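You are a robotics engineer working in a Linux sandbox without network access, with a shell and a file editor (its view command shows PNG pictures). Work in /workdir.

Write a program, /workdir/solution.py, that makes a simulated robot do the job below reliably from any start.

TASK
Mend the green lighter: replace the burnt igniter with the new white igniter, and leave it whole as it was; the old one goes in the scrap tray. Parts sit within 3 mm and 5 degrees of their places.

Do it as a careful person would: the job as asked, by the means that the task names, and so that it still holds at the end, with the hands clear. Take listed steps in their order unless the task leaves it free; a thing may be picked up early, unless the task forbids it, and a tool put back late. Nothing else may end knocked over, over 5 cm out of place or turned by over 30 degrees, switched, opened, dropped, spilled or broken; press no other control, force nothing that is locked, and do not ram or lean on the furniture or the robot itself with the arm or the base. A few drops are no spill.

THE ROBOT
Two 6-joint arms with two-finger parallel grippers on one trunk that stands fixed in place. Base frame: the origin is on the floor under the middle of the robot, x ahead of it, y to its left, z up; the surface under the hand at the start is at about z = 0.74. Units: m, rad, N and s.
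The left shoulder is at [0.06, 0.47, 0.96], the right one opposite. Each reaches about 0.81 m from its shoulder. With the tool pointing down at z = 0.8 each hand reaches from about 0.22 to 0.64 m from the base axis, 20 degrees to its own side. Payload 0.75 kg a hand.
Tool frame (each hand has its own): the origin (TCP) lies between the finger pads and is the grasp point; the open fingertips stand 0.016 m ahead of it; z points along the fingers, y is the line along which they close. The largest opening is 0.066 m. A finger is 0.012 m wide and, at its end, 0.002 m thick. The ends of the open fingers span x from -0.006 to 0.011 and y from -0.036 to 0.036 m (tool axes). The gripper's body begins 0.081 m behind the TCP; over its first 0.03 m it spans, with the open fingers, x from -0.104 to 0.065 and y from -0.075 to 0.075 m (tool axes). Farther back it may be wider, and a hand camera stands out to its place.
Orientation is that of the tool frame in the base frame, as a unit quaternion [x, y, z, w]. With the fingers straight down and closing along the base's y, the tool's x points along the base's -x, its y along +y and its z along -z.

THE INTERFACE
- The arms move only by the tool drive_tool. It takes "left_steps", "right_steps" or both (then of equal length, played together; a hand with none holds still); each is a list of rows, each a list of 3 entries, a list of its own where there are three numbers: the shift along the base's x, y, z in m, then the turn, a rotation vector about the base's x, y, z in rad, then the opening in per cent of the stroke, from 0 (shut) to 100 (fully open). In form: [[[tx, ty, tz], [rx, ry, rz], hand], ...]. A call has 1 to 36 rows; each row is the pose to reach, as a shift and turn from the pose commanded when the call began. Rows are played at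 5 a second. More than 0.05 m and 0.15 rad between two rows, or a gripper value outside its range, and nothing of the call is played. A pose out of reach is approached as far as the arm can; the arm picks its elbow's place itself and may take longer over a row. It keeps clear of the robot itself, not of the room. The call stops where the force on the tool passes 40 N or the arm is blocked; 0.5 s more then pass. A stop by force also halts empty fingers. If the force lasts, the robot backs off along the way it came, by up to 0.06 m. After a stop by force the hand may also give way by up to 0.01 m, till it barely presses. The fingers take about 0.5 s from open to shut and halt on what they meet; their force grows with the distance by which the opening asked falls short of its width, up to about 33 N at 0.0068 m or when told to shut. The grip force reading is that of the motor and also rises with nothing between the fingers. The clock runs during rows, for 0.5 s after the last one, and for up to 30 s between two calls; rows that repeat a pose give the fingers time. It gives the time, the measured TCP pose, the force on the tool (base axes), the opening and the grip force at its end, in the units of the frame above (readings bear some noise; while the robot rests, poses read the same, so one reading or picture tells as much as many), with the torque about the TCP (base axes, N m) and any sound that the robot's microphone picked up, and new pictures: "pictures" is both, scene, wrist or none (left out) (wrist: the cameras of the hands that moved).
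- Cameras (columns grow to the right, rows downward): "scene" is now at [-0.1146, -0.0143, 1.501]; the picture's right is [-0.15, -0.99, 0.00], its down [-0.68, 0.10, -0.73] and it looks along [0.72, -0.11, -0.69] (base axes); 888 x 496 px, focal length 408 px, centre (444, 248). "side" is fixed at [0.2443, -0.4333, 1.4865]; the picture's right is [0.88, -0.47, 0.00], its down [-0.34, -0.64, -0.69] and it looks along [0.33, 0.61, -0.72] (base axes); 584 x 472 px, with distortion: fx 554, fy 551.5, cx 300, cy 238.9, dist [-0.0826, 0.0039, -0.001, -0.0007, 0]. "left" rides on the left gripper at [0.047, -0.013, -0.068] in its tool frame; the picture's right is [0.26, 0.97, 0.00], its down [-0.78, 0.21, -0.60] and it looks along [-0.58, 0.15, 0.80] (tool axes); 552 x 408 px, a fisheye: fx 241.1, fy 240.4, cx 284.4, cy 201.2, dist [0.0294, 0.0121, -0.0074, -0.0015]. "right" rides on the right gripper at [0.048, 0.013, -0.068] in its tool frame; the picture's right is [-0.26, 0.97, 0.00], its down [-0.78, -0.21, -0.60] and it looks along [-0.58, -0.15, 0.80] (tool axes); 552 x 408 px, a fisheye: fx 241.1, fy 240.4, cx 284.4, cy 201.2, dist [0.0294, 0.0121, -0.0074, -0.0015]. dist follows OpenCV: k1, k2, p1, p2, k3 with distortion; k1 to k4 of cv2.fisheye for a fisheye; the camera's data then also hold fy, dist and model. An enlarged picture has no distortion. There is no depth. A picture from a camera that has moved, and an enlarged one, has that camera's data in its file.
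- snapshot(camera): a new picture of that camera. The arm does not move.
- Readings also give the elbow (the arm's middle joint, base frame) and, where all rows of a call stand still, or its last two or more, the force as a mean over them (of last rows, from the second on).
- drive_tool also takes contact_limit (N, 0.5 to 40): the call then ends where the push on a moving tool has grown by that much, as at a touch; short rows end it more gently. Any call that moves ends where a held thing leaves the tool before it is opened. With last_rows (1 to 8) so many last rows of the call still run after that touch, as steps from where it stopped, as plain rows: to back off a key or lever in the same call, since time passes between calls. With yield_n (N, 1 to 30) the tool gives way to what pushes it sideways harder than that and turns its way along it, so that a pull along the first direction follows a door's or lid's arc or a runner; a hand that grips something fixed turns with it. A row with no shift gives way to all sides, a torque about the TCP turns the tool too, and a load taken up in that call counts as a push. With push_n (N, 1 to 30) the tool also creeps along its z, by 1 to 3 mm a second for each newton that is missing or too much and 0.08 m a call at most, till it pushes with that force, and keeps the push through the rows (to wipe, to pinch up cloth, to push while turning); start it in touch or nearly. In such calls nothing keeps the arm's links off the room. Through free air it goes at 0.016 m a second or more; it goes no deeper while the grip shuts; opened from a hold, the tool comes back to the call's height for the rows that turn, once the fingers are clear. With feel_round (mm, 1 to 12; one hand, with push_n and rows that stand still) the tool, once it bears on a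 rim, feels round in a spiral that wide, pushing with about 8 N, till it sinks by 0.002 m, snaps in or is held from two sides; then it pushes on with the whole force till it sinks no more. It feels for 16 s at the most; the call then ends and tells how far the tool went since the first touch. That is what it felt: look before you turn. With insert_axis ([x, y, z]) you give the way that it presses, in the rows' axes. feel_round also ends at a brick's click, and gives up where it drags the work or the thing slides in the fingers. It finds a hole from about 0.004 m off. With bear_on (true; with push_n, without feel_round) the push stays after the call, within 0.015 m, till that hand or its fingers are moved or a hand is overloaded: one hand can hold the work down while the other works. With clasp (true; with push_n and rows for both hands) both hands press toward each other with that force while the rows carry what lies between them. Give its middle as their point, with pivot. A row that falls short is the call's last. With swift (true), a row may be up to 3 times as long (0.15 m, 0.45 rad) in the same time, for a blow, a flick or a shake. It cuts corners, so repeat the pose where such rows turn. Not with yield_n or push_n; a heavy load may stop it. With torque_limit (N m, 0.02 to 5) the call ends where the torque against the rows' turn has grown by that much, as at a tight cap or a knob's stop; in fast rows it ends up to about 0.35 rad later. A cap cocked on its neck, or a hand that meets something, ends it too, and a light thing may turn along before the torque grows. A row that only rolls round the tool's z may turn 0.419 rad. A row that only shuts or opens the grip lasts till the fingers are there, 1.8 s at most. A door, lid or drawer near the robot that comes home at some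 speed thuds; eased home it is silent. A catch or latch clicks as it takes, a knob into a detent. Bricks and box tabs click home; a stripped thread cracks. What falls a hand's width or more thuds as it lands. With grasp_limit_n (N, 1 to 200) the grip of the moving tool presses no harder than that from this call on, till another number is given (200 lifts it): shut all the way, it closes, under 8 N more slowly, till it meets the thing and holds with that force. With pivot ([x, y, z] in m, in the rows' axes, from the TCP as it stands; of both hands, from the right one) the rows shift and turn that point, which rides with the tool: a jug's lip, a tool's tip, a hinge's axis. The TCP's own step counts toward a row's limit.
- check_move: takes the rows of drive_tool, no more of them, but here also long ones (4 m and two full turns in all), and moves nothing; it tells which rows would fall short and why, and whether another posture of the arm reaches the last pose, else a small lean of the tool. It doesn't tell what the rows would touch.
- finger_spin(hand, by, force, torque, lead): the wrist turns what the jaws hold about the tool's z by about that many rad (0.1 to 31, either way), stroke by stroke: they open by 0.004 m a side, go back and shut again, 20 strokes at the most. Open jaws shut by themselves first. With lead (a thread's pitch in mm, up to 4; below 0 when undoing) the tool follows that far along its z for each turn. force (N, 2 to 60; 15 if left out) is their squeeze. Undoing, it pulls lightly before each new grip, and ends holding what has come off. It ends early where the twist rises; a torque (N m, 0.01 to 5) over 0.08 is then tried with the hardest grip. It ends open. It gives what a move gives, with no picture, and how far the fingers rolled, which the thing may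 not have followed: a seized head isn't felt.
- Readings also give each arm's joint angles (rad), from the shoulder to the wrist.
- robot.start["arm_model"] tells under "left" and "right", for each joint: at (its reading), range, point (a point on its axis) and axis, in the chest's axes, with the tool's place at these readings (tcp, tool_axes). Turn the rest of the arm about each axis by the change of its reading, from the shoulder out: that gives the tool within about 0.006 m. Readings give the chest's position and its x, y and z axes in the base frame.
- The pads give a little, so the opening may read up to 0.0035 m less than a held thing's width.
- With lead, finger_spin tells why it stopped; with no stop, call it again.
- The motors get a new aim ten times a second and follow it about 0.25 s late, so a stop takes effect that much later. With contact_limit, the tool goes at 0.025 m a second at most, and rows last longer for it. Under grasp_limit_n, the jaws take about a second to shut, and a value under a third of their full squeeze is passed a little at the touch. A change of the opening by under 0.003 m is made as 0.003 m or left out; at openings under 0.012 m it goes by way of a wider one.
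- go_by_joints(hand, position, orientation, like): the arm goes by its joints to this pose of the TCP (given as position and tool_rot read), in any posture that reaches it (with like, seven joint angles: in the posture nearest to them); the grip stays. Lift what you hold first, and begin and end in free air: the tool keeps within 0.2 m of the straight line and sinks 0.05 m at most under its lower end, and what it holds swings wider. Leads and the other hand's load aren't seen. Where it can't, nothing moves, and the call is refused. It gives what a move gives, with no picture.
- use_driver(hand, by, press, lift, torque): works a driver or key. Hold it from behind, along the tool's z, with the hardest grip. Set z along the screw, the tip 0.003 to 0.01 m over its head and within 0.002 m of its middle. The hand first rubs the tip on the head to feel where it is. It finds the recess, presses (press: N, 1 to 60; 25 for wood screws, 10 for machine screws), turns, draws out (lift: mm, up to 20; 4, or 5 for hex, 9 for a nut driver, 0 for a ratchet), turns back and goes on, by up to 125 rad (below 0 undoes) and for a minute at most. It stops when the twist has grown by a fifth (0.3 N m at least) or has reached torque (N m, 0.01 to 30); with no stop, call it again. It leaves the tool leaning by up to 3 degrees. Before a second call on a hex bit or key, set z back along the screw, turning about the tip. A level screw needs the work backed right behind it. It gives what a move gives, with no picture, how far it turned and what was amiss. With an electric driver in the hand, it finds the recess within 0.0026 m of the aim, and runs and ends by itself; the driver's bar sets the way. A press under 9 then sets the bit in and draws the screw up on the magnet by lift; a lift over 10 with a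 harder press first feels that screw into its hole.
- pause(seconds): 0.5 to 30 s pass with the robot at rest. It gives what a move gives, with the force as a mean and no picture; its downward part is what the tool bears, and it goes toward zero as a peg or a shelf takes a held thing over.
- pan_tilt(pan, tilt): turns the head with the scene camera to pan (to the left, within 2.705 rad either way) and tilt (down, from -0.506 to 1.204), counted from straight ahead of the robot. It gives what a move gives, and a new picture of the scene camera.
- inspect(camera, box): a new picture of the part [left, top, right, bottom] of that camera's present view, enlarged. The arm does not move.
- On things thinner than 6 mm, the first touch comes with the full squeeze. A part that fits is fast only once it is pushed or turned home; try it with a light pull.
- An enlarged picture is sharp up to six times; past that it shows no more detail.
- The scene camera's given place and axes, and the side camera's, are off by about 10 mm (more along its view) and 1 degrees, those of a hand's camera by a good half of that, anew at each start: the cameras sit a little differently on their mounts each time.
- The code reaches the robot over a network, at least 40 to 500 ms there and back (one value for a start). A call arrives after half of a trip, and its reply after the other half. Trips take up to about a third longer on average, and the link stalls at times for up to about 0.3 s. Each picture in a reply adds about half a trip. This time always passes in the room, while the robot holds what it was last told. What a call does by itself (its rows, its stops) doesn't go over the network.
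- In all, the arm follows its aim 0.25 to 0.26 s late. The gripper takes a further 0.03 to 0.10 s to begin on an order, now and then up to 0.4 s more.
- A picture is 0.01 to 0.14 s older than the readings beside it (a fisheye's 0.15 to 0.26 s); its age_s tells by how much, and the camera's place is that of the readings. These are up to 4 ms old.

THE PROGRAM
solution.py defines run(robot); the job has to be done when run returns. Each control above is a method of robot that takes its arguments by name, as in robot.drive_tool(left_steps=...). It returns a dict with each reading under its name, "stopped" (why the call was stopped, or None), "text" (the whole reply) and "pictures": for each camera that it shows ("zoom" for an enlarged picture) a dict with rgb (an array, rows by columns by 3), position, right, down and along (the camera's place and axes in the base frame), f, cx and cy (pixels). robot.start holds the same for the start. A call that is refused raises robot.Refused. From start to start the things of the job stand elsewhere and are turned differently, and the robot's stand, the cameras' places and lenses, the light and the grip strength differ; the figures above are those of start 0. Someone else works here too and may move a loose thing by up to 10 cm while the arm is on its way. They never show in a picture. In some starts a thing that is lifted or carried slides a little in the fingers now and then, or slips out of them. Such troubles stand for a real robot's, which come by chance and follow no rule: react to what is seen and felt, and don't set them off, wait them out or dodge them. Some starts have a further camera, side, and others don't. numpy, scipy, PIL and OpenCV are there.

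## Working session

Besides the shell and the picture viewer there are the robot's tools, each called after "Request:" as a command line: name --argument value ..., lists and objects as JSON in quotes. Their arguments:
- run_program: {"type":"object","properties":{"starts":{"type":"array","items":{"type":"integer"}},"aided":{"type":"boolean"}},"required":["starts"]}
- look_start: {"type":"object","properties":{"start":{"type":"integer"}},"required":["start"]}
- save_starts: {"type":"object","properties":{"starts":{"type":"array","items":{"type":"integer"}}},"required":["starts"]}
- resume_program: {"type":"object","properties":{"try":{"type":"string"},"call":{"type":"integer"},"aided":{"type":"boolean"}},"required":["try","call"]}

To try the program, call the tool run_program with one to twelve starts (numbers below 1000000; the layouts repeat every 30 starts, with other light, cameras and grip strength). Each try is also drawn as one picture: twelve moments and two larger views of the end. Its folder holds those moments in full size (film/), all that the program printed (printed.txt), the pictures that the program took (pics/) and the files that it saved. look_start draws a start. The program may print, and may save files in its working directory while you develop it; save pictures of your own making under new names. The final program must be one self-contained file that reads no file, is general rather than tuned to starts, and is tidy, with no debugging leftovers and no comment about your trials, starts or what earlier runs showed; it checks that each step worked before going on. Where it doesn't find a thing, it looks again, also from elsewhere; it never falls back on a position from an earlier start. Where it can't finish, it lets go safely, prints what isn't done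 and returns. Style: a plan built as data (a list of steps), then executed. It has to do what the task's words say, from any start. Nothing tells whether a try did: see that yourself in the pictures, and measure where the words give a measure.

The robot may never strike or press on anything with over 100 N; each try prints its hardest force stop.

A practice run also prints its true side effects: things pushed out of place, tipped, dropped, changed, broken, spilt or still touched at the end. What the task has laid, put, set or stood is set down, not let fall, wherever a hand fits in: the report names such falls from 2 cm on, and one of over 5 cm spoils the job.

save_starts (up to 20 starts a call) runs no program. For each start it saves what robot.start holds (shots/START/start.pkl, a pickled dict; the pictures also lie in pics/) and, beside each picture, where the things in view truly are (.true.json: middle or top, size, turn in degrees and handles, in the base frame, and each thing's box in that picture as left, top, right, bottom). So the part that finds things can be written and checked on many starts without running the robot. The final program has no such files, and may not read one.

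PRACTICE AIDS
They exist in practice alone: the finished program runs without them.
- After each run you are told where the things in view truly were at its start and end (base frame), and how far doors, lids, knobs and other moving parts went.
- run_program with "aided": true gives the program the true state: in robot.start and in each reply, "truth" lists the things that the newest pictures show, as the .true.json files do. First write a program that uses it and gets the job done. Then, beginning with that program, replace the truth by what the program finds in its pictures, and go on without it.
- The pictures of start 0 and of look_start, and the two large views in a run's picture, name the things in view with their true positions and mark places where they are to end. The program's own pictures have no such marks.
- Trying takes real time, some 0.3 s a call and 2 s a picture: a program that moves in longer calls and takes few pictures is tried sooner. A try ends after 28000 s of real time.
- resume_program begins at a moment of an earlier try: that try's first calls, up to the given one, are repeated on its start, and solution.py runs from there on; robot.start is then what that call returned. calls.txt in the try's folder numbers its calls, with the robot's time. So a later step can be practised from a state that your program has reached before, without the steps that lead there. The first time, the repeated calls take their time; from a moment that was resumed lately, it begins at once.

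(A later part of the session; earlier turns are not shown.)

```bash
cd /workdir; cat src/f_job.py
```

```text
# ---------------------------------------------------------------- the job

# How the hands are turned and lean while they work, in degrees; where they wait; and how high they go, in m.
HEADING, LEAN = {"left": -90, "right": 90}, 24
REST = {"left": at(330, 340, 900, pointing(-90, LEAN)), "right": at(330, -300, 900, pointing(90, LEAN))}
HOVER, CRUISE_Z = 0.05, BOARD_Z + 0.034
# Where the fingertips take a thing, in its frame; how thick it is there; how far the jaws open for it (all in mm);
# and how the hand is turned for it, and may lean.
Grip = namedtuple("Grip", "point width opening turn leans", defaults=[0, (LEAN, 35, 12, 0)])
OVER_BARREL, BARREL_GRIP = Grip((BARREL_X, -44, BARREL_TOP + 6), 0, 5), Grip((BARREL_X, -44, 7), 10, 25)
IGNITER_GRIP, IGNITER_SEAT = Grip((0, 0, 8), 10.7, 22), at(6.0, 63.5, 9)
BY_THE_SIDES, BY_THE_ENDS = Grip((2.45, 31, 16.5), 29.8, 41), Grip((-10, 21.85, 17), 39.5, 50, 90, (-15, -25))
# How a fallen trigger may lie: its outline, its grip, its roll in degrees, and the share of its edges that must fit.
FACE_UP = [(TRIGGER, BY_THE_SIDES, 0, 0.85), (ROLLED, BY_THE_ENDS, 25, 0.8), (ROLLED, BY_THE_SIDES, -25, 0.8),
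           (TRIGGER, BY_THE_SIDES, 0, 0.0)]
FACE_DOWN = [(UPTURNED, BY_THE_SIDES._replace(leans=(35, LEAN, 12, 0)), 0, 0.0)]
# The force reading, in N, at which a push grows no further; and the aims tried in turn for a seat.
MOST_EFFORT = 33
AIMS = [at(x, y, 0) for x, y in ((0, 0), (0, 0), (-0.7, 0), (0.7, 0), (0, -0.7), (0, 0.7))]


class Job:
    """The robot's skills. Each can be run again after a failure, and goes on from how things then lie."""

    def __init__(self, robot):
        self.link = Link(robot)
        self.left, self.right = self.arms = self.link.arms
        self.board = Part("board", BOARD)
        self.tray = Part("scrap tray", TRAY)
        self.lighter = Part("lighter", COVER, Grip((-0.6, 52, 7), 48.5, 66))
        self.collar = Part("collar", COLLAR, Grip((0, 0, 8), 23.5, 41), 0, at(BARREL_X, COLLAR_ON, 0))
        self.cover = Part("cover", COVER, Grip((1.8, 22, 18.5), 50, 66), SEAM, Pose())
        self.trigger = Part("trigger", TRIGGER, BY_THE_SIDES, 6, Pose(), faces=(TRIGGER, UPTURNED))
        self.burnt = Part("burnt igniter", BURNT, IGNITER_GRIP, 0, IGNITER_SEAT)
        self.new = Part("new igniter", NEW, IGNITER_GRIP, 0, IGNITER_SEAT, NEW_FROM_AFAR)
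        self.parts = [self.board, self.tray, self.lighter, self.collar, self.cover, self.trigger, self.burnt, self.new]
        self.tracker = Tracker(self.arms, self.parts)
        for part in (self.collar, self.cover, self.trigger, self.burnt):
            self.seat(part)
        self.bench, self.home, self.grips = None, None, {}

    # ------------------------------------------------------------ seeing

    def floor(self, point):
        """The height of the surface under a point."""
        for part, half, z in ((self.tray, (0.042, 0.047), BOARD_Z + TRAY_FLOOR), (self.board, (0.13, 0.32), BOARD_Z)):
            if part.frame and np.all(np.abs(part.pose.inv()(point)[:2]) < half):
                return z
        return TABLE_Z

    def floor_under(self, part, pose):
        return BOARD_Z if part in (self.board, self.tray) else self.floor(pose(part.middle))

    def lay(self, part, pose, **doubt):
        self.tracker.lay(part, pose, self.floor_under(part, pose), **doubt)

    def seat(self, part):
        part.frame, part.bearer = part.seat, self.lighter

    def lose(self, part):
        """The part has left its bearer, and lies somewhere near where it last was."""
        part.fallen = True
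        self.lay(part, part.pose)

    def snapshot(self, arm):
        return Picture(self.link.call("snapshot", camera=arm.hand)["pictures"][arm.hand])

    def view(self, arm, picture, part):
        """The picture without the fingers, other parts in them, and a neighbour that hides this part's edges."""
        picture.pose = arm.pose @ arm.mount
        bodies = [other.body for other in self.parts if other.bearer is arm and other is not part]
        if part is self.collar:
            bodies.append(self.lighter.pose(points_of(COVER)))
        if part is self.board:
            bodies.append(self.tray.body)
        return picture.without(*self.left.fingers, *self.right.fingers, *bodies)

    def refit(self, arm, picture, part, least=0.0):
        """Corrects the pose of a part that is about where it is thought to be; says whether it is."""
        view, passes = self.view(arm, picture, part), [(0.0015, 4, 0.7), (0.004, 11, 0.6), (0.008, 24, 0.6)]
        if part in (self.collar, self.burnt):
            passes.append((0.0, 4, 0.5))  # they are dark, and their edges fade in their shadows
        for shift, reach, share in passes:
            self.tracker.loosen(part, shift)
            if self.tracker.fit(arm, view, part, reach, max(share, least)):
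                return True
        return False

    def look(self, arm, *parts):
        """Checks and corrects the poses of these parts in a new picture; the board serves as a landmark."""
        picture = self.snapshot(arm)
        for part in parts:
            if not self.refit(arm, picture, part):
                raise Trouble(f"the {part.name} isn't where it should be")
        self.tracker.fit(arm, self.view(arm, picture, self.board), self.board, 6, 0.6)

    def seek(self, picture, part, centre, radius, height=0.0):
        """Where the part lies in a picture, `height` above the surface; or None."""
        shapes = part.fallen and part.faces or [part.shape if picture.fisheye else part.from_afar or part.shape]
        nearly_square = part in (self.collar, self.tray)
        turn = np.radians(40 if nearly_square else 180 if part.fallen else 90)
        floor = self.floor_under(part, Pose(centre - part.middle))
        for _ in range(2):
            centre = np.r_[centre[:2], floor + height - part.foot]
            score, pose, shape = max(((*picture.seek(shape, centre, radius, turn), shape) for shape in shapes),
                                     key=lambda match: match[0])
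            if floor == self.floor_under(part, pose):
                break
            floor = self.floor_under(part, pose)
        self.score = score
        if part.faces and score > 0.45:
            part.shape = shape
        return pose if score > 0.45 else None

    def alone_in(self, picture, part):
        """The picture without the other known things that could be taken for this part."""
        others = [other for other in self.parts[2:] if other is not part and other.frame and not other.bearer]
        return picture if part is self.collar else picture.without(*(other.body for other in others))

    def lies(self, part):
        """The ways in which a part may lie, in the order in which they are tried."""
        if part is not self.trigger:
            doubtful = part.fallen and part.grip is IGNITER_GRIP  # much else looks a little like an igniter
            return [(part.shape, part.grip, 0, 0.75 * doubtful)]
        return FACE_DOWN if part.shape is UPTURNED else FACE_UP if part.fallen else FACE_UP[-1:]

    def find(self, arm, part):
        """Seeks a lying part all round its last place, a fallen one also on the other things; says if it was found."""
        picture, before = self.snapshot(arm), part.pose
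        self.tracker.fit(arm, self.view(arm, picture, self.board), self.board, 11, 0.6)
        view = self.view(arm, picture, part)
        for sight, height in [(self.alone_in(view, part), 0.0)] + [(view, 0.011)] * part.fallen:
            pose = self.seek(sight, part, before(part.middle), 0.125, height)
            for shape, grip, roll, least in self.lies(part) if pose else ():
                part.shape, part.grip = shape, grip
                self.tracker.lay(part, pose, pose.p[2] + part.foot)
                part.frame @= Pose(part.middle, rot(np.radians([0, roll, 0]))) @ Pose(-part.middle)
                if part is self.tray or self.refit(arm, picture, part, least):
                    return True
                self.lay(part, before)
        return False

    def search(self, parts, centre, radius):
        """Seeks lying parts with the head's camera."""
        for arm in self.arms[::-1]:
            self.rest(arm)
        for pan in (0.0, 0.4, -0.4):
            picture = Picture(self.link.call("pan_tilt", pan=pan, tilt=0.85)["pictures"]["scene"])
            for part in list(parts):
                pose = self.seek(picture, part, centre, radius)
                if pose:
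                    self.lay(part, pose, shift=0.03, turn=0.04)
                    parts = [other for other in parts if other is not part]
            if not parts:
                return
        raise Trouble(f"the {parts[0].name} can't be found")

    def locate(self, arm, part):
        """Finds a lying part: from near by, from farther off, and at last with the head's camera."""
        for attempt in range(2):
            for x, y, z in ((0, 35, 90), (-20, 60, 160), (-70, 0, 160), (-40, 130, 200)):
                arm.move(at(x, arm.side * y, z, REST[arm.hand].R).shifted(part.pose(part.middle)),
                         None if arm in self.grips else STROKE)
                if self.find(arm, part):
                    return
            if attempt == 0:
                self.search([part], part.pose(part.middle), 0.2)
        raise Trouble(f"the {part.name} can't be made out")

    # ------------------------------------------------------------ handling

    def load(self, arm):
        """The part in this hand, or None."""
        return next((part for part in self.parts if part.bearer is arm), None)

    def rest(self, arm):
        if np.linalg.norm(arm.pose.p - REST[arm.hand].p) > 0.04:
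            arm.move(REST[arm.hand])

    def alone(self, hand):
        """This hand's arm, once the other is out of its way."""
        arm, other = self.arms if hand == "left" else self.arms[::-1]
        self.rest(other)
        return arm

    def grasp(self, arm, part, grip):
        """The fingertips' pose for a grip, in the part's frame: the usual one, or else one within reach."""
        for turn, lean in itertools.product((0, 15, -15, 25, -25), grip.leans):
            pose = at(*grip.point, pointing(HEADING[arm.hand] + grip.turn + turn, lean))
            clear_of_table = (part.pose @ pose).R[2, 0] < np.sin(np.radians(39))
            if clear_of_table and all(arm.reaches((part.pose @ pose).raised(z)) for z in (0, HOVER)):
                return pose
        raise Trouble(f"the {part.name} is out of reach")

    def holds(self, arm):
        """Whether the jaws stand as wide as the thing that they took."""
        return arm in self.grips and abs(arm.width - self.grips[arm].width * MM) < 3 * MM

    def descend(self, arm, part, grasp):
        """Lowers the open fingertips round a part, over again till they are true; says whether they got there."""
        for _ in range(4):
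            for height in (0.013, 0.004, 0.0):
                arm.move((part.pose @ grasp).raised(height), free=height > 0.01 or not part.fallen)
            self.look(arm, part.bearer or part)
            miss = part.pose.inv()(arm.pose.p) - grasp.p
            if np.all(np.abs(miss) < np.array([1.8, 2.5, 1.2]) * MM) or miss[2] > 5 * MM:
                break
        return np.linalg.norm(miss) < 5 * MM

    def approach(self, arm, part, grip):
        """Brings the open fingertips to a grip, off centre if something is in the way of one of them."""
        for height in (HOVER, 0.026):
            arm.move((part.pose @ self.grasp(arm, part, grip)).raised(height), grip.opening * MM)
            self.look(arm, part.bearer or part)
        grasp, play = self.grasp(arm, part, grip), arm.side * ((grip.opening - grip.width) / 2 - 2.5)
        if not any(self.descend(arm, part, grasp @ at(0, y, 0)) for y in (0, play, -play)):
            raise Trouble(f"the {arm.hand} hand doesn't get to the {part.name}")

    def take(self, arm, part):
        """Shuts the jaws on a part."""
        self.approach(arm, part, part.grip)
        arm.jaws(0.0)
        self.grips[arm] = part.grip
        if not self.holds(arm):
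            raise Trouble(f"the {part.name} isn't between the jaws")

    def carry(self, arm, pose, free=True):
        """Brings the part in the hand to this pose, in legs short enough for the arm not to sag."""
        part = self.load(arm)
        arm.unroll(pose @ part.frame.inv())
        start, twist = arm.pose, arm.pose.twist_to(pose @ part.frame.inv())
        for share in np.linspace(0, 1, int(np.linalg.norm(twist[:3]) / 0.1) + 2)[1:]:
            arm.move(start.nudged(share * twist), free=free)
            if not self.holds(arm):
                raise Trouble(f"the {part.name} slipped out of the fingers")

    def cruising(self, part, pose):
        """The pose at the height for carrying: over all else, yet low enough for a slip to do no harm."""
        return pose.raised(CRUISE_Z - part.foot - pose.p[2])

    def lift(self, arm):
        part = self.load(arm)
        start = part.pose
        if start.p[2] + part.foot < CRUISE_Z - 0.012:
            for height in (0.004, 0.012):
                self.carry(arm, start.raised(height), free=False)
            self.carry(arm, self.cruising(part, start))

    def way_to_lighter(self, part):
        """The level way from a part's grip to the lighter's middle line."""
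        x, y, _ = self.lighter.pose.inv()(part.pose(np.array(part.grip.point) * MM))
        return self.lighter.pose.R @ [-x, np.clip(y, -0.15, 0.12) - y, 0]

    def make_room(self, part):
        """Slides the lighter, by its barrel, away from a part that lies against it; says whether it had to."""
        lighter, away = self.lighter, self.way_to_lighter(part)
        gap = cKDTree(lighter.body[:, :2]).query(part.body[:, :2])[0].min()
        if gap > 0.008 or np.linalg.norm(away) < 0.022:
            return False
        arm, shift = self.alone("right"), 0.045 * unit(away)
        self.locate(arm, lighter)
        self.approach(arm, lighter, BARREL_GRIP)
        arm.jaws(0.0)
        arm.move(arm.pose.shifted(shift), free=False)
        self.lay(lighter, lighter.pose.shifted(shift))
        self.let_go(arm, BARREL_GRIP.opening)
        return True

    def topple(self, arm, part):
        """Sweeps the fingertips across a small part that may stand or lean, just above where it would lie flat."""
        points, axes = part.body, REST[arm.hand].R
        for height in (160, 90) if part is self.trigger else ():
            centre = np.r_[np.median(points, 0)[:2], BOARD_Z + 0.008]
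            arm.move(at(0, arm.side * 35, height, axes).shifted(centre), STROKE)
            red = self.view(arm, self.snapshot(arm), part).patch("red", centre, 0.75 * height * MM)
            points = red if len(red) > 200 else points
        centre = np.r_[np.median(points, 0)[:2], self.floor(np.median(points, 0)) + 0.0215]
        way = np.r_[np.linalg.eigh(np.cov(points[:, :2].T))[1][:, 0], 0]
        way *= np.sign(way @ (REST[arm.hand].p - centre))
< truncated lines 282-359 >
...self.lower(arm, place)

    def bring(self, arm, goal, place):
        """Carries the part in the hand to over a place on another thing, and finds that thing anew."""
        self.carry(arm, self.cruising(self.load(arm), goal.pose @ place))
        if not self.find(arm, goal):
            self.locate(arm, goal)

    def strain(self, sense, sound):
        """The right hand pushes the collar along the barrel ever harder, and the left holds against it."""
        start, axis = self.collar_y(), sense * self.lighter.pose.R[:, 1]
        for force in range(4, 46, 2):
            self.left.push(-force * axis - 3 * UP)
            self.right.push(force * axis - 3 * UP)
            moved = sense * (self.collar_y() - start)
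            if self.link.heard(sound) or moved > 20 or max(self.left.effort, self.right.effort) > MOST_EFFORT:
                break
        self.force = force
        self.left.push(np.zeros(3))
        self.tracker.hold(self.lighter, self.left)  # anew, since it turns in the jaws under the load
        self.look(self.left, self.lighter)

    def on_barrel(self, y):
        """The collar's pose on the barrel: it hangs loose there, and has to be lifted onto the case's neck."""
        return self.lighter.pose @ at(BARREL_X, y, np.interp(y, (-100, -55, -37), (0.7, 1.7, 2.7)))

    def slide_collar(self, places):
        for y in places:
            self.carry(self.right, self.on_barrel(y), free=y < -50)

    def collar_y(self):
        """How far along the lighter the collar sits, in mm."""
        return self.lighter.pose.inv()(self.collar.pose.p)[1] / MM

    def thread_collar(self):
        """Finds the loose collar, and slips it over the barrel's tip again if it has come off."""
        arm, collar, y = self.alone("right"), self.collar, BARREL_TIP - 25
        for _ in range(3):
            self.locate(arm, self.lighter)
            self.locate(arm, collar)
            if np.linalg.norm(collar.pose.p - self.on_barrel(max(self.collar_y(), BARREL_TIP)).p) < 7 * MM:
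                return
            self.pick(arm, collar)
            self.carry(arm, self.cruising(collar, self.on_barrel(y)))
            self.look(arm, collar)
            self.carry(arm, self.on_barrel(y).raised(0.01))
            self.slide_collar([y, y + 15, y + 30, COLLAR_OFF])
            self.lay(collar, collar.pose)
            self.let_go(arm, collar.grip.opening)
        raise Trouble("the collar doesn't go over the barrel")

    def hold_by_both_ends(self):
        """The left hand takes the case and the right the collar, as they lie."""
        left, right = self.arms
        if not self.collar.bearer:
            self.thread_collar()
        self.locate(self.alone("left"), self.lighter)
        self.take(left, self.lighter)
        right.move(self.lighter.pose @ at(BARREL_X, -35, 65, REST["right"].R))
        self.look(right, self.lighter)
        self.take(right, self.collar)
        self.tracker.hold(self.lighter, left)
        self.tracker.hold(self.collar, right)
        self.look(left, self.lighter)

    def release_both_ends(self):
        for arm, part in ((self.right, self.collar), (self.left, self.lighter)):
            self.lay(part, part.pose)
            self.let_go(arm, part.grip.opening)

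    def regroup(self):
        """After a failure: sets down what the hands hold, and takes them clear of the work."""
        if self.collar.held:
            self.release_both_ends()
        for arm in self.arms[::-1]:
            part = self.load(arm)
            if part and self.holds(arm):
                self.lift(arm)
                place = self.free_place(part)
                self.carry(arm, self.cruising(part, place))
                self.lower(arm, place)
            else:
                if part:
                    self.lose(part)
                if arm in self.grips or arm.pose.p[2] < CRUISE_Z:
                    self.let_go(arm, min(66, arm.width / MM + 12))

    # ------------------------------------------------------------ the steps

    def survey(self):
        """Finds the things, and how the hand cameras and the arms' readings are off."""
        things = [self.board, self.tray, self.lighter, self.new]
        self.search(things, np.array([0.48, 0.05, 0]), 0.35)
        for part in things[1:]:
            part.attach(self.board, part.pose)
        for hand in ("right", "left"):
            arm = self.alone(hand)
            for offset, reach in (((-0.12, 0.18 * arm.side, 0.19), 48), ((-0.10, 0.12 * arm.side, 0.11), 24)):
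                arm.move(Pose(self.board.pose.p + offset, REST[hand].R), STROKE)
                picture = self.snapshot(arm)
                arm.mount = find_mount(picture, hand, arm.width) or arm.mount
                if not self.tracker.fit(arm, self.view(arm, picture, self.board), self.board, reach, 0.5):
                    raise Trouble("the board can't be made out")
            if arm.mount is MOUNT[hand]:
                raise Trouble(f"the {hand} camera doesn't show the fingers")
        for part in things[1:]:
            self.lay(part, part.pose, shift=0.01)
        edge = self.board.body[:, 0].min()
        self.bench = Pose.flat(min(0.36, edge - 0.065), -0.04, TABLE_Z, 0)

    def fetch_lighter(self):
        arm = self.alone("left")
        self.locate(arm, self.lighter)
        self.take(arm, self.lighter)
        self.home = self.home or self.lighter.pose
        self.tracker.hold(self.lighter, arm)
        self.look(arm, self.lighter)
        self.lift(arm)
        self.set_down(arm, self.bench)
        self.look(arm, self.lighter)
        self.lighter.shape = COVER + BARREL

    def pull_collar(self):
        if not self.link.heard("pop"):
            self.seat(self.collar)
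        self.hold_by_both_ends()
        if not self.link.heard("pop"):
            self.strain(-1, "pop")
        if not self.link.heard("pop") and self.collar_y() > COLLAR_ON - 15:
            raise Trouble("the collar doesn't come off")
        self.slide_collar([y for y in (-70, -100, COLLAR_OFF) if y < self.collar_y()])
        self.release_both_ends()
        if self.collar_y() > COLLAR_OFF + 15:
            raise Trouble("the collar doesn't slide along the barrel")

    def pull_cover(self, loose):
        """The right fingertips press on the barrel and the left hand pulls up, ever harder, till the cover is loose."""
        self.right.move(self.right.pose.raised(-0.006), free=False)
        self.right.push(-10 * UP)
        for force in range(4, 22, 2):
            if self.right.effort < MOST_EFFORT - 3:
                self.right.push(-min(6 + 1.6 * force, 27) * UP)
            if not self.pins_barrel():
                break
            self.left.push(force * UP)
            self.force = force
            if loose():
                return
        self.left.relax()

    def pins_barrel(self):
        """Whether the right fingertips are on top of the barrel."""
        return abs(self.right.pose.p[2] - self.lighter.pose.p[2] - BARREL_TOP * MM) < 5 * MM

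    def pry_cover(self):
        left, right, cover = self.alone("left"), self.right, self.cover
        if cover.bearer is not self.lighter:
            return
        self.locate(left, self.lighter)
        self.take(left, cover)
        self.approach(right, self.lighter, OVER_BARREL)
        in_hand, height = left.pose.inv() @ cover.pose, left.pose.p[2]
        loose = lambda: self.link.heard("pop") or self.pins_barrel() and left.pose.p[2] > height + 0.025
        trouble = attempt(self.pull_cover, loose)
        if not loose():
            raise Trouble(trouble or "the cover doesn't come off")
        cover.attach(left, left.pose @ in_hand)
        self.tracker.hold(cover, left)
        self.lighter.shape = SHELL + BARREL
        self.carry(left, self.cruising(cover, self.lighter.pose))
        self.let_go(right, OVER_BARREL.opening + 12)

    def put_aside(self, hand, name):
        arm, part = self.alone(hand), getattr(self, name)
        self.pick(arm, part)
        self.set_down(arm, self.free_place(part))
        self.look(arm, part)

    def scrap(self, hand, name):
        arm, part = self.alone(hand), getattr(self, name)
        self.pick(arm, part)
        self.bring(arm, self.tray, Pose())
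        self.set_down(arm, self.tray.pose)
        self.look(arm, part)
        self.locate(arm, self.tray)
        if self.floor_under(part, part.pose) != self.floor(self.tray.pose.p):
            raise Trouble(f"the {part.name} isn't in the tray")

    def insert(self, arm, part, entry, slack, aside=None):
        """Lowers the part in the hand into its seat and lets go.

        The seat begins `entry` mm above its place, and the part is in when it seems less than `slack` mm
        above it. A part that would hide the lighter is held `aside` for the look.
        """
        seat = lambda: self.lighter.pose @ part.seat
        miss = lambda goal: goal.inv()(part.pose(part.middle)) - part.middle
        sights = [part] if aside else [part, self.lighter]
        for aim in AIMS:
            over = lambda height: seat() @ aim @ at(0, 0, height)
            self.carry(arm, self.cruising(part, seat() @ aside if aside else seat()))
            self.look(arm, part, self.lighter)
            if aside:
                self.carry(arm, self.cruising(part, seat()))
            self.carry(arm, over(entry + 11))
            self.look(arm, *sights)
            for _ in range(5):
                self.carry(arm, over(entry + 2))
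                if np.linalg.norm(miss(over(0))[:2]) < 0.8 * MM:
                    break
                self.carry(arm, over(entry + 7))
            self.carry(arm, over(-1.5), free=False)
            self.tracker.loosen(part, 0.006)
            self.look(arm, *sights)
            self.miss = miss(seat()), seat().inv() @ part.pose
            level = (seat().inv() @ part.pose).angle < np.radians(4)
            if self.link.heard("snap") or level and np.all(np.abs(miss(seat())) < np.array([1.6, 1.6, slack]) * MM):
                self.seat(part)
                return self.let_go(arm, part.grip.opening)
            self.lift(arm)
        raise Trouble(f"the {part.name} doesn't go into its seat")

    def fit(self, hand, name, entry, slack):
        """Puts a part into the open case, and checks that it lies there once the hand is off it."""
        arm, part = self.alone(hand), getattr(self, name)
        self.pick(arm, part)
        self.bring(arm, self.lighter, part.seat)
        self.insert(arm, part, entry, slack)
        picture = self.snapshot(arm)
        self.tracker.lay(part, part.pose, part.pose.p[2] + part.foot)
        seen = self.refit(arm, picture, self.lighter) and self.refit(arm, picture, part)
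        off = (self.lighter.pose @ part.seat).inv() @ part.pose
        self.off = off
        if not seen or np.linalg.norm(off.p) > 2.5 * MM or off.angle > np.radians(4):
            self.lose(part)
            raise Trouble(f"the {part.name} doesn't lie in its seat")
        self.seat(part)

    def close_cover(self):
        arm, cover = self.alone("left"), self.cover
        if not self.link.heard("snap"):
            if not cover.fallen:
                self.locate(arm, self.lighter)
            self.pick(arm, cover)
            self.lighter.shape = SHELL + BARREL
            self.insert(arm, cover, 9, 2.6, at(62, 25, 0))
        self.seat(cover)
        self.lighter.shape = COVER + BARREL
        if not self.link.heard("snap"):
            self.press_cover(arm)

    def press_cover(self, arm):
        """Presses on the cover with the fingertips, ever harder, till it snaps shut."""
        top = lambda: self.lighter.pose @ at(-2, 60, HEIGHT, pointing(HEADING[arm.hand], 0))
        arm.move(top().raised(0.025), 0.016)
        self.look(arm, self.lighter)
        for height in (0.008, 0.003):
            arm.move(top().raised(height))
        arm.move(top(), free=False)
        for force in range(4, 26, 2):
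            arm.push(-force * UP)
            if self.link.heard("snap"):
                break
        self.force = force
        self.let_go(arm, 16)
        if not self.link.heard("snap"):
            raise Trouble("the cover doesn't snap shut")

    def push_collar(self):
        if not self.link.heard("snap"):
            self.hold_by_both_ends()
            self.slide_collar([y for y in (-80, -55, -48, -42, -37, -33) if y > self.collar_y()])
            if not self.link.heard("snap"):
                self.strain(1, "snap")
            self.release_both_ends()
        if not self.link.heard("snap"):
            raise Trouble("the collar doesn't snap on")
        self.seat(self.collar)
        self.lighter.shape = COVER

    def return_lighter(self):
        arm = self.alone("left")
        self.pick(arm, self.lighter)
        self.set_down(arm, self.home)
        self.look(arm, self.lighter)
        off = self.home.inv() @ self.lighter.pose
        if np.linalg.norm(off.p) > 0.01 or off.angle > np.radians(5):
            raise Trouble("the lighter isn't back in its place")

    def withdraw(self):
        for arm in self.arms:
            if arm in self.grips:
                self.let_go(arm, STROKE / MM)
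            self.rest(arm)


# Each step: what it does, the skill, and the skill's arguments.
PLAN = [
    ("find the things", Job.survey),
    ("lay the lighter where both hands reach it", Job.fetch_lighter),
    ("pull the collar off the case", Job.pull_collar),
    ("pry the cover off", Job.pry_cover),
    ("put the cover aside", Job.put_aside, "left", "cover"),
    ("take the trigger out", Job.put_aside, "right", "trigger"),
    ("put the burnt igniter in the scrap tray", Job.scrap, "right", "burnt"),
    ("fit the new igniter", Job.fit, "left", "new", 4, 2.3),
    ("fit the trigger", Job.fit, "right", "trigger", 6, 4.5),
    ("close the cover", Job.close_cover),
    ("push the collar home", Job.push_collar),
    ("put the lighter back", Job.return_lighter),
    ("take the hands clear", Job.withdraw),
]
ATTEMPTS = 8


def attempt(action, *arguments):
    """Runs an action; gives what went wrong, or None."""
    try:
        action(*arguments)
    except (Trouble, np.linalg.LinAlgError) as trouble:
        return str(trouble)
    return None


def perform(job, title, skill, *arguments):
    """Runs one step of the plan, over again after each failure; says whether it worked."""
    job.link.sounds.clear()
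    for _ in range(ATTEMPTS):
        trouble = attempt(skill, job, *arguments)
        if not trouble:
            return True
        print(f"Trouble at '{title}': {trouble}.")
        for _ in range(3):
            if not attempt(job.regroup):
                break
    return False


def run(robot):
    job = Job(robot)
    for number, step in enumerate(PLAN):
        if not perform(job, *step):
            attempt(job.withdraw)
            print("Not done:", "; ".join(title for title, *_ in PLAN[number:]))
            return
    print("The lighter is mended.")
```

```bash
cd /workdir; sed -n 275,365p src/f_job.py
```

```text
            centre = np.r_[np.median(points, 0)[:2], BOARD_Z + 0.008]
            arm.move(at(0, arm.side * 35, height, axes).shifted(centre), STROKE)
            red = self.view(arm, self.snapshot(arm), part).patch("red", centre, 0.75 * height * MM)
            points = red if len(red) > 200 else points
        centre = np.r_[np.median(points, 0)[:2], self.floor(np.median(points, 0)) + 0.0215]
        way = np.r_[np.linalg.eigh(np.cov(points[:, :2].T))[1][:, 0], 0]
        way *= np.sign(way @ (REST[arm.hand].p - centre))
        back, front = np.percentile((points - centre) @ way, (2, 98))
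        for along, height in ((back - 0.015, 0.035), (back - 0.015, 0), (front, 0), (front, 0.035)):
            arm.move(Pose(centre + along * way, axes).raised(height), 0.01, free=False)
        self.lay(part, Pose(centre + front * way - part.middle))

    def pick(self, arm, part):
        """Finds a part, takes it and lifts it."""
        if part.bearer is not arm:
            small = part in (self.trigger, self.burnt, self.new)
            if small and part.missed and np.linalg.norm(self.way_to_lighter(part)) > 0.05:
                self.topple(arm, part)
            part.missed = part.fallen
            self.locate(arm, part.bearer or part)
            if not part.bearer and part is not self.lighter and self.make_room(part):
                self.locate(self.alone(arm.hand), part)
            self.take(arm, part)
            self.tracker.hold(part, arm)
            self.look(arm, part)
        self.lift(arm)
        if part.shape is UPTURNED:
            self.turn_over(arm, part)
            raise Trouble(f"the {part.name} lay upside down")
        if part.shape is ROLLED:
            self.set_down(arm, self.free_place(part))
            raise Trouble(f"the {part.name} lay askew")

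    def turn_over(self, arm, part):
        """Stands the trigger on its tab, well away from all else; from there it tips over onto its right face."""
        self.carry(arm, self.cruising(part, self.free_place(part, 0.11)))
        self.carry(arm, Pose(arm.pose.p, pointing(HEADING[arm.hand], -52)) @ part.frame)
        floor = self.floor(part.pose.p)
        for height in (0.008, 0.0):
            self.carry(arm, part.pose.raised(floor + height - part.body[:, 2].min()), free=height > 0)
        self.lose(part)
        self.let_go(arm, STROKE / MM)

    def let_go(self, arm, opening):
        """Opens the jaws and rises from what they held."""
        self.grips.pop(arm, None)
        arm.jaws(opening * MM)
        start = arm.pose
        arm.move(start.raised(0.012), free=False)
        for _ in range(3):
            arm.move(start.raised(max(0.02, CRUISE_Z + 0.008 - start.p[2])))
            if arm.pose.p[2] > CRUISE_Z:
                break

    def lower(self, arm, place):
        """Sets the part in the hand down flat at a place, and lets go."""
        part = self.load(arm)
        pose = Pose.flat(*place.p[:2], self.floor_under(part, place) - part.foot, place.yaw)
        for height in (0.014, 0.005):
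            self.carry(arm, pose.raised(height))
        for depth in (0.0015, 0.004, 0.007):
            self.carry(arm, pose.raised(-depth), free=False)
            if part.pose.p[2] > pose.p[2] - depth + 0.0012:
                break
        self.lay(part, part.pose)
        self.let_go(arm, part.grip.opening)

    def free_place(self, part, gap=0.024):
        """A place for the part near the bench: this far from all else, clear of the robot, and well within reach."""
        if part is self.lighter:
            return self.bench
        others = [other for other in self.parts if other is not part and not other.held]
        taken = cKDTree(np.vstack([other.body[:, :2] for other in others]))
        outline, side = points_of(part.shape) - part.middle, part.bearer.side
        spots = [(x, side * y, 0) for x in np.arange(0.37, 0.52, 0.005) for y in np.arange(0.05, 0.35, 0.01)]
        room = lambda spot: min(taken.query((outline + spot)[:, :2])[0].min(), gap)
        stretch = lambda spot: max(np.linalg.norm((spot - part.bearer.chain.points[0])[:2]), 0.45)
        merit = lambda spot: room(spot) - 0.1 * stretch(spot) - 0.01 * spot[0] - 0.003 * abs(spot[1])
        return Pose(max(spots, key=merit) - part.middle)

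    def set_down(self, arm, place):
        part = self.load(arm)
        self.carry(arm, self.cruising(part, place))
        self.look(arm, part)
        self.lower(arm, place)

    def bring(self, arm, goal, place):
        """Carries the part in the hand to over a place on another thing, and finds that thing anew."""
        self.carry(arm, self.cruising(self.load(arm), goal.pose @ place))
        if not self.find(arm, goal):
            self.locate(arm, goal)
```

```bash
cd /workdir; cat src/e_est.py src/d_arm.py
```

```text
# ---------------------------------------------------------------- where things are

def robust_fit(A, y, weight, information, pull, scale):
    """Least squares with a prior, giving little weight to residuals beyond `scale`."""
    x = np.zeros(A.shape[1])
    for s in (scale, scale / 2, scale / 4, scale / 8):
        w = weight / (1 + ((A @ x - y) / max(s, 0.5)) ** 2) ** 2
        total = A.T @ (A * w[:, None]) + information
        x = np.linalg.solve(total, A.T @ (w * y) + pull)
    return x, total


def find_mount(picture, hand, width):
    """The hand camera's pose in the fingertips' frame, from the fingers' outline; None if they aren't found."""
    edges, nominal = finger_edges(width), MOUNT[hand]
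    points, picture.pose = edges.rings[::3, 0], nominal
    normal = unit(picture.project(points + 1e-4 * edges.along[::3]) - picture.project(points))[:, ::-1] * [-1, 1]
    light = np.log(cv2.GaussianBlur(picture.rgb.sum(2), (0, 0), 1.2) + 60)
    span = np.arange(-14, 15) * MM
    shifts = np.stack(np.meshgrid(span, span, span[::2]), -1).reshape(-1, 3) @ nominal.R.T
    uv = picture.project(points - shifts[:, None])
    score = np.clip(sample(light, uv + 2 * normal) - sample(light, uv - 2 * normal), -0.4, 0.4).mean(1)
    picture.pose = nominal.shifted(shifts[score.argmax()])
    information = np.diag(1 / np.array([0.02] * 3 + [0.05] * 3) ** 2)
    for reach in (4, 3, 2, 2):
        X, slope, off, found = picture.measure(edges, Pose(), reach)
        A = -np.c_[slope, np.cross(X - picture.pose.p, slope)]
        x, _ = robust_fit(A, off, found, information, information @ picture.pose.twist_to(nominal), reach)
        picture.pose = picture.pose.nudged(x)
    return picture.pose if np.mean(found & (np.abs(off) < 0.6)) > 0.6 else None


class Part:
    """A thing whose pose is tracked: in the room, or relative to the hand or the part that bears it.

    `foot` is the height of its underside in its own frame, `seat` its place in the lighter, and `from_afar`
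    its shape for the head's camera, where that differs. A `fallen` part may lie askew, and show any of its `faces`;
    it is `missed` once a try to take it up has failed.
    """

    def __init__(self, name, shape, grip=None, foot=0.0, seat=None, from_afar=None, faces=None):
        self.name, self.shape, self.grip, self.foot, self.seat = name, shape, grip, foot * MM, seat
        self.from_afar, self.faces, self.frame, self.bearer = from_afar, faces, None, None
        self.fallen = self.missed = False

    @property
    def pose(self):
        return self.bearer.pose @ self.frame if self.bearer else self.frame

    @property
    def held(self):
        return isinstance(self.bearer, Arm)

    @property
    def body(self):
        return self.pose(points_of(self.shape))

    @property
    def middle(self):
        """The middle of its plain outline, in its own frame."""
        points = points_of([edges for edges in self.shape if not edges.faint])
        return (points.min(0) + points.max(0)) / 2

    def attach(self, bearer, pose):
        self.frame, self.bearer = bearer.pose.inv() @ pose, bearer


class Tracker:
    """One Kalman filter over the errors of the arms' readings and the parts' poses."""
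    ARM_ERROR = np.array([0.012, 0.012, 0.015, 0.04, 0.04, 0.04, 0.002, 0.002, 0.002])
    ARM_DRIFT = np.array([0.001, 0.002, 0.002, 0.004, 0.004, 0.004, 0.001, 0.001, 0.001])

    def __init__(self, arms, parts):
        self.arms, self.parts = arms, parts
        self.slots = {arm: slice(9 * i, 9 * i + 9) for i, arm in enumerate(arms)}
        self.slots.update({part: slice(18 + 6 * i, 24 + 6 * i) for i, part in enumerate(parts)})
        self.cov = np.diag(np.r_[self.ARM_ERROR, self.ARM_ERROR, np.full(6 * len(parts), 0.01)] ** 2)
        self.seen_from = {arm: arm.q.copy() for arm in arms}

    def _reset(self, part, spread):
        slot = self.slots[part]
        self.cov[slot], self.cov[:, slot] = 0, 0
        self.cov[slot, slot] = np.diag(np.square(spread))

    def lay(self, part, pose, floor, shift=0.003, turn=0.03):
        """The part lies on a floor at this height, within about `shift` and `turn` of the pose."""
        part.frame, part.bearer = Pose.flat(*pose.p[:2], floor - part.foot, pose.yaw), None
        self._reset(part, [shift, shift, *((0.005, 0.1, 0.15) if part.fallen else (2e-4, 1e-3, 2e-3)), turn])

    def hold(self, part, arm):
        """The part moves with the hand from now on."""
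        part.attach(arm, part.pose)
        part.fallen = part.missed = False
        self._reset(part, [0.001] * 3 + [0.02] * 3)

    def loosen(self, part, shift):
        """The part may have moved by about this much: mostly along its floor, or along the pads that hold it."""
        normal, play, twist = (part.bearer.pose.R[:, 1], 0.3, 0.5) if part.held else (UP, 0.7 * part.fallen, 2.0)
        across = np.outer(normal, normal)
        along = np.eye(3) - across
        turn = twist * shift / np.ptp(points_of(part.shape), axis=0).max()
        slot = self.slots[part]
        self.cov[slot, slot] += block_diag((along + play ** 2 * across) * shift ** 2,
                                           (across + play ** 2 * along) * turn ** 2)

    def _rows(self, points, slope, camera, part):
        """How each measured edge offset depends on the filter's state."""
        A = np.zeros((len(points), len(self.cov)))
        A[:, self.slots[part]] = np.c_[slope, np.cross(points - part.pose.p, slope)]
        for arm, sign in [(camera, -1)] + [(part.bearer, 1)] * part.held:
            tcp, J = arm.chain.forward(arm.q + arm.error[:6])
            A[:, self.slots[arm]] += sign * np.c_[np.c_[slope, np.cross(points - tcp.p, slope)] @ J, slope]
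        return A

    def _apply(self, x):
        for part in self.parts:
            twist = x[self.slots[part]].reshape(2, 3)
            if part.held:
                part.frame = part.frame.nudged((twist @ part.bearer.pose.R).ravel())
            elif part.frame and not part.bearer:
                part.frame = part.frame.nudged(twist.ravel())
        for arm in self.arms:
            arm.error = arm.error + x[self.slots[arm]]

    def fit(self, camera, picture, part, reach, least):
        """Fits the part to a picture of this arm's camera, seeking its edges within `reach` pixels.

        Says whether the share `least` of the edges in view was found in a likely pose; if not, nothing is changed.
        """
        for arm in self.arms:
            moved = min(np.abs(arm.q - self.seen_from[arm]).max(), 1.0)
            self.cov[self.slots[arm], self.slots[arm]] += np.diag(self.ARM_DRIFT ** 2) * (0.01 + moved)
            self.seen_from[arm] = arm.q.copy()
        errors, frames = [arm.error for arm in self.arms], [other.frame for other in self.parts]
        information, change = np.linalg.inv(self.cov), np.zeros(len(self.cov))
        for r in [r for r in (48, 34, 24, 16, 11, 8, 6, 4, 3) if r <= reach] + [2, 2]:
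            picture.pose = camera.pose @ camera.mount
            measured = [picture.measure(edges, part.pose, r) for edges in part.shape]
            points, slope, off, found = map(np.concatenate, zip(*measured))
            A = self._rows(points, slope, camera, part)
            x, total = robust_fit(A, off, found * 1.0, information, -information @ change, r)
            self._apply(x)
            change += x
        plain = np.repeat([not edges.faint for edges in part.shape], [len(m[0]) for m in measured])
        good = np.sum(plain & found & (np.abs(A @ x - off) < 1.0))
        self.quality = good / max(1, plain.sum()), good, change @ information @ change
        if good >= max(12, least * plain.sum()) and change @ information @ change < 80:
            self.cov = np.linalg.inv(total)
            return True
        for arm, error in zip(self.arms, errors):
            arm.error = error
        for other, frame in zip(self.parts, frames):
            other.frame = frame
        return False


# ---------------------------------------------------------------- the arms

class Arm:
    """One arm, steered joint by joint.

    Each joint comes to rest off its command by a part due to its load and a part due to friction
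    against its last motion. Both are learnt from where the moves end, and added to the next commands.
    """
    COMPLIANCE = np.array([1 / 150, 1 / 200, 1 / 400, 0, 0, 0])
    LEAST_STEP = np.array([0.6, 0.5, 1.5, 1, 1, 1]) / 1000
    SCATTER = np.array([0.9, 1.6, 3, 4, 3.5, 4]) / 1000
    FRICTION = np.array([2.2, 22, 5, 0.5, 0.5, 0.5]) / 1000
    FRICTION_DOUBT = np.array([0.7, 5, 2, 1, 1, 1]) / 1000
    LOAD_DOUBT = np.array([10, 15, 10, 40, 20, 40]) / 1000
    LOAD_DRIFT = np.array([8, 20, 20, 80, 30, 80]) / 1000

    def __init__(self, link, hand):
        self.link, self.hand, self.side = link, hand, 1 if hand == "left" else -1
        self.chain = Chain(link.reply["arm_model"][hand], np.array(link.reply["chest position"]))
        self.error, self.mount = np.zeros(9), MOUNT[hand]
        self.read()
        self.opening = min(self.width, STROKE)
        self.lag = np.c_[np.zeros(6), self.FRICTION]
        self.restart()

    def read(self):
        reply, hand = self.link.reply, self.hand
        tcp = Pose(reply[hand + "_position"], Rotation.from_quat(reply[hand + "_tool_rot"]).as_matrix())
        q = np.array(reply[hand + "_joint angles"])[Chain.JOINTS]
        here, J = self.chain.forward(q)
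        weight = np.array([80, 80, 80, 0.3, 0.3, 0.3])
        self.q = q + np.linalg.solve(J.T * weight @ J + np.eye(6), J.T * weight @ here.twist_to(tcp))
        self.width, self.effort = reply[hand + "_grip_width"], np.linalg.norm(reply[hand + "_contact_force"])

    def restart(self):
        """At the start and after a stop, the robot's command is the pose that it reads."""
        self.command, self.anchor = self.q.copy(), None
        self.doubt = np.c_[self.LOAD_DOUBT, self.FRICTION_DOUBT][..., None] ** 2 * np.eye(2)

    @property
    def pose(self):
        """The best estimate of where the fingertips truly are."""
        return (self.chain.forward(self.q + self.error[:6])[0] @ TIP).shifted(self.error[6:])

    @property
    def fingers(self):
        """The fingers and the rail that they run on, cut into convex pieces."""
        pose, heights = self.pose, np.arange(0, 0.085, 0.012)
        pieces = [pose(RAIL + [0, y, 0]) for y in np.arange(-0.07, 0.08, 0.02)]
        for side in (-1, 1):
            cuts = [finger_section(self.width, side, up, 0.6 * max(0, up - 0.035)) for up in heights]
            pieces += [pose(np.vstack(pair)) for pair in zip(cuts, cuts[1:])]
        return pieces

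    def joints_for(self, pose, near):
        """The readings at which the fingertips have this pose; None if it is out of reach."""
        tcp = pose.shifted(-self.error[6:]) @ TIP.inv()
        q = self.chain.inverse(tcp, near + self.error[:6])
        solved = np.abs(self.chain.forward(q)[0].twist_to(tcp)).max() < 1e-4
        q, (lowest, highest) = q - self.error[:6], self.chain.range.T
        bent = q[4] > 0.15  # a straight wrist would flip over
        return q if solved and bent and np.all((lowest + 0.05 < q) & (q < highest - 0.05)) else None

    def roll_for(self, pose):
        """About how far the wrist is rolled at this pose: the angle from the hand's camera to the shoulder."""
        inward, heading = self.chain.points[0] - pose.p, np.cross(UP, pose.R[:, 1])
        return np.arctan2(np.cross(heading, inward)[2], heading @ inward)

    def reaches(self, pose):
        return self.joints_for(pose, np.r_[self.q[:3], 0, 1.2, -self.side * self.roll_for(pose)]) is not None

    def play(self, commands, opening=None, rest=1):
        """Runs through joint commands, and then stands still for `rest` rows."""
        self.opening = self.opening if opening is None else opening
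        path = [self.command]
        for q in commands:
            gap = self.chain.forward(path[-1])[0].twist_to(self.chain.forward(q)[0])
            n = int(max(np.linalg.norm(gap[:3]) / 0.04, np.linalg.norm(gap[3:]) / 0.125)) + 1
            path += list(np.linspace(path[-1], q, n + 1)[1:])
        path = path[1:] + path[-1:] * rest
        for first in range(0, len(path), 36):
            origin, part = self.chain.forward(self.command)[0], path[first:first + 36]
            twists = [origin.twist_to(self.chain.forward(q)[0]).round(4) for q in part]
            rows = [[twist[:3].tolist(), twist[3:].tolist(), 100 * self.opening / STROKE] for twist in twists]
            self.link.call("drive_tool", **{self.hand + "_steps": rows})
            self.command = self.chain.inverse(origin.nudged(twists[-1]), part[-1])

    def move(self, goal, opening=None, free=True):
        """Takes the fingertips to a pose; `free` says that nothing is touched on the way."""
        self.unroll(goal)
        self._line(goal, opening, free)

    def unroll(self, goal):
        """Where the wrist would pass its end on the way to a pose, it first rolls to its middle, pointing down."""
        start = self.pose
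        if (self.roll_for(goal) - self.roll_for(start)) * start.twist_to(goal)[5] > 1:
            x, y, _ = self.chain.points[0] - start.p
            self._line(Pose(start.p, pointing(np.degrees(np.arctan2(y, x)), 0)).raised(0.01), None, True)

    def _line(self, goal, opening, free):
        start, twist, q0 = self.pose, self.pose.twist_to(goal), self.q
        n = int(max(np.linalg.norm(twist[:3]) / 0.025, np.linalg.norm(twist[3:]) / 0.11)) + 1
        q, lead, heading, commands = q0, self.command - q0, np.zeros(6), []
        for i in range(1, n + 1):
            target = self.joints_for(start.nudged(twist * i / n), q)
            if target is None:
                raise Trouble(f"the {self.hand} hand can't reach there")
            turns = np.abs(target - q) > self.LEAST_STEP
            heading = np.where(turns, np.sign(target - q), heading)
            lead = np.where(turns, self.lag[:, 0] + self.lag[:, 1] * heading, lead)
            q = np.where(turns, target, q)
            commands.append(q + lead)
        self.anchor = None
        self.play(commands, opening)
        self.doubt[:, 0, 0] += (self.LOAD_DRIFT * np.abs(self.q - q0).max()) ** 2 + (0.2 * self.SCATTER) ** 2
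        if free:
            self._learn(heading)

    def _learn(self, heading):
        """One Kalman step for each joint that was moved."""
        terms = np.c_[heading != 0, heading]
        surprise = (self.command - self.q - (self.lag * terms).sum(1)) * terms[:, 0]
        self.doubt[:, 0, 0] += np.maximum(np.abs(surprise) - 4 * self.SCATTER, 0) ** 2
        spread = np.einsum("jab,jb->ja", self.doubt, terms)
        gain = spread / ((spread * terms).sum(1) + self.SCATTER ** 2)[:, None]
        self.lag += gain * surprise[:, None]
        self.doubt -= gain[:, :, None] * spread[:, None]

    def push(self, force):
        """The three big joints push this force, from the place where the pushing began."""
        self.anchor = self.q if self.anchor is None else self.anchor
        torque = self.chain.forward(self.anchor)[1][:3].T @ force
        lead = self.lag[:, 0] + self.lag[:, 1] * np.clip(torque, -1, 1) + torque * self.COMPLIANCE
        self.play([np.where(self.COMPLIANCE > 0, self.anchor + lead, self.command)])

    def relax(self):
        """Ends a push."""
        if self.anchor is not None:
            self.anchor = None
            self.push(np.zeros(3))
            self.anchor = None

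    def jaws(self, opening):
        self.relax()
        self.play([self.command], opening, rest=4)


class Link:
    """The robot, with its last readings and the sounds heard."""

    def __init__(self, robot):
        self.robot, self.reply, self.sounds = robot, robot.start, []
        self.arms = [Arm(self, hand) for hand in HANDS]

    def call(self, control, **arguments):
        try:
            reply = getattr(self.robot, control)(**arguments)
        except self.robot.Refused as refusal:
            raise Trouble(f"{control} was refused: {refusal}") from None
        self.sounds += [line for line in reply["text"].splitlines() if line.startswith("heard")]
        if "left_position" in reply:
            self.reply = reply
            for arm in self.arms:
                arm.read()
        if reply["stopped"]:
            for arm in self.arms:
                arm.restart()
            raise Trouble(f"a move was stopped: {reply['stopped']}")
        return reply

    def heard(self, sound):
        return any(sound in line for line in self.sounds)
```

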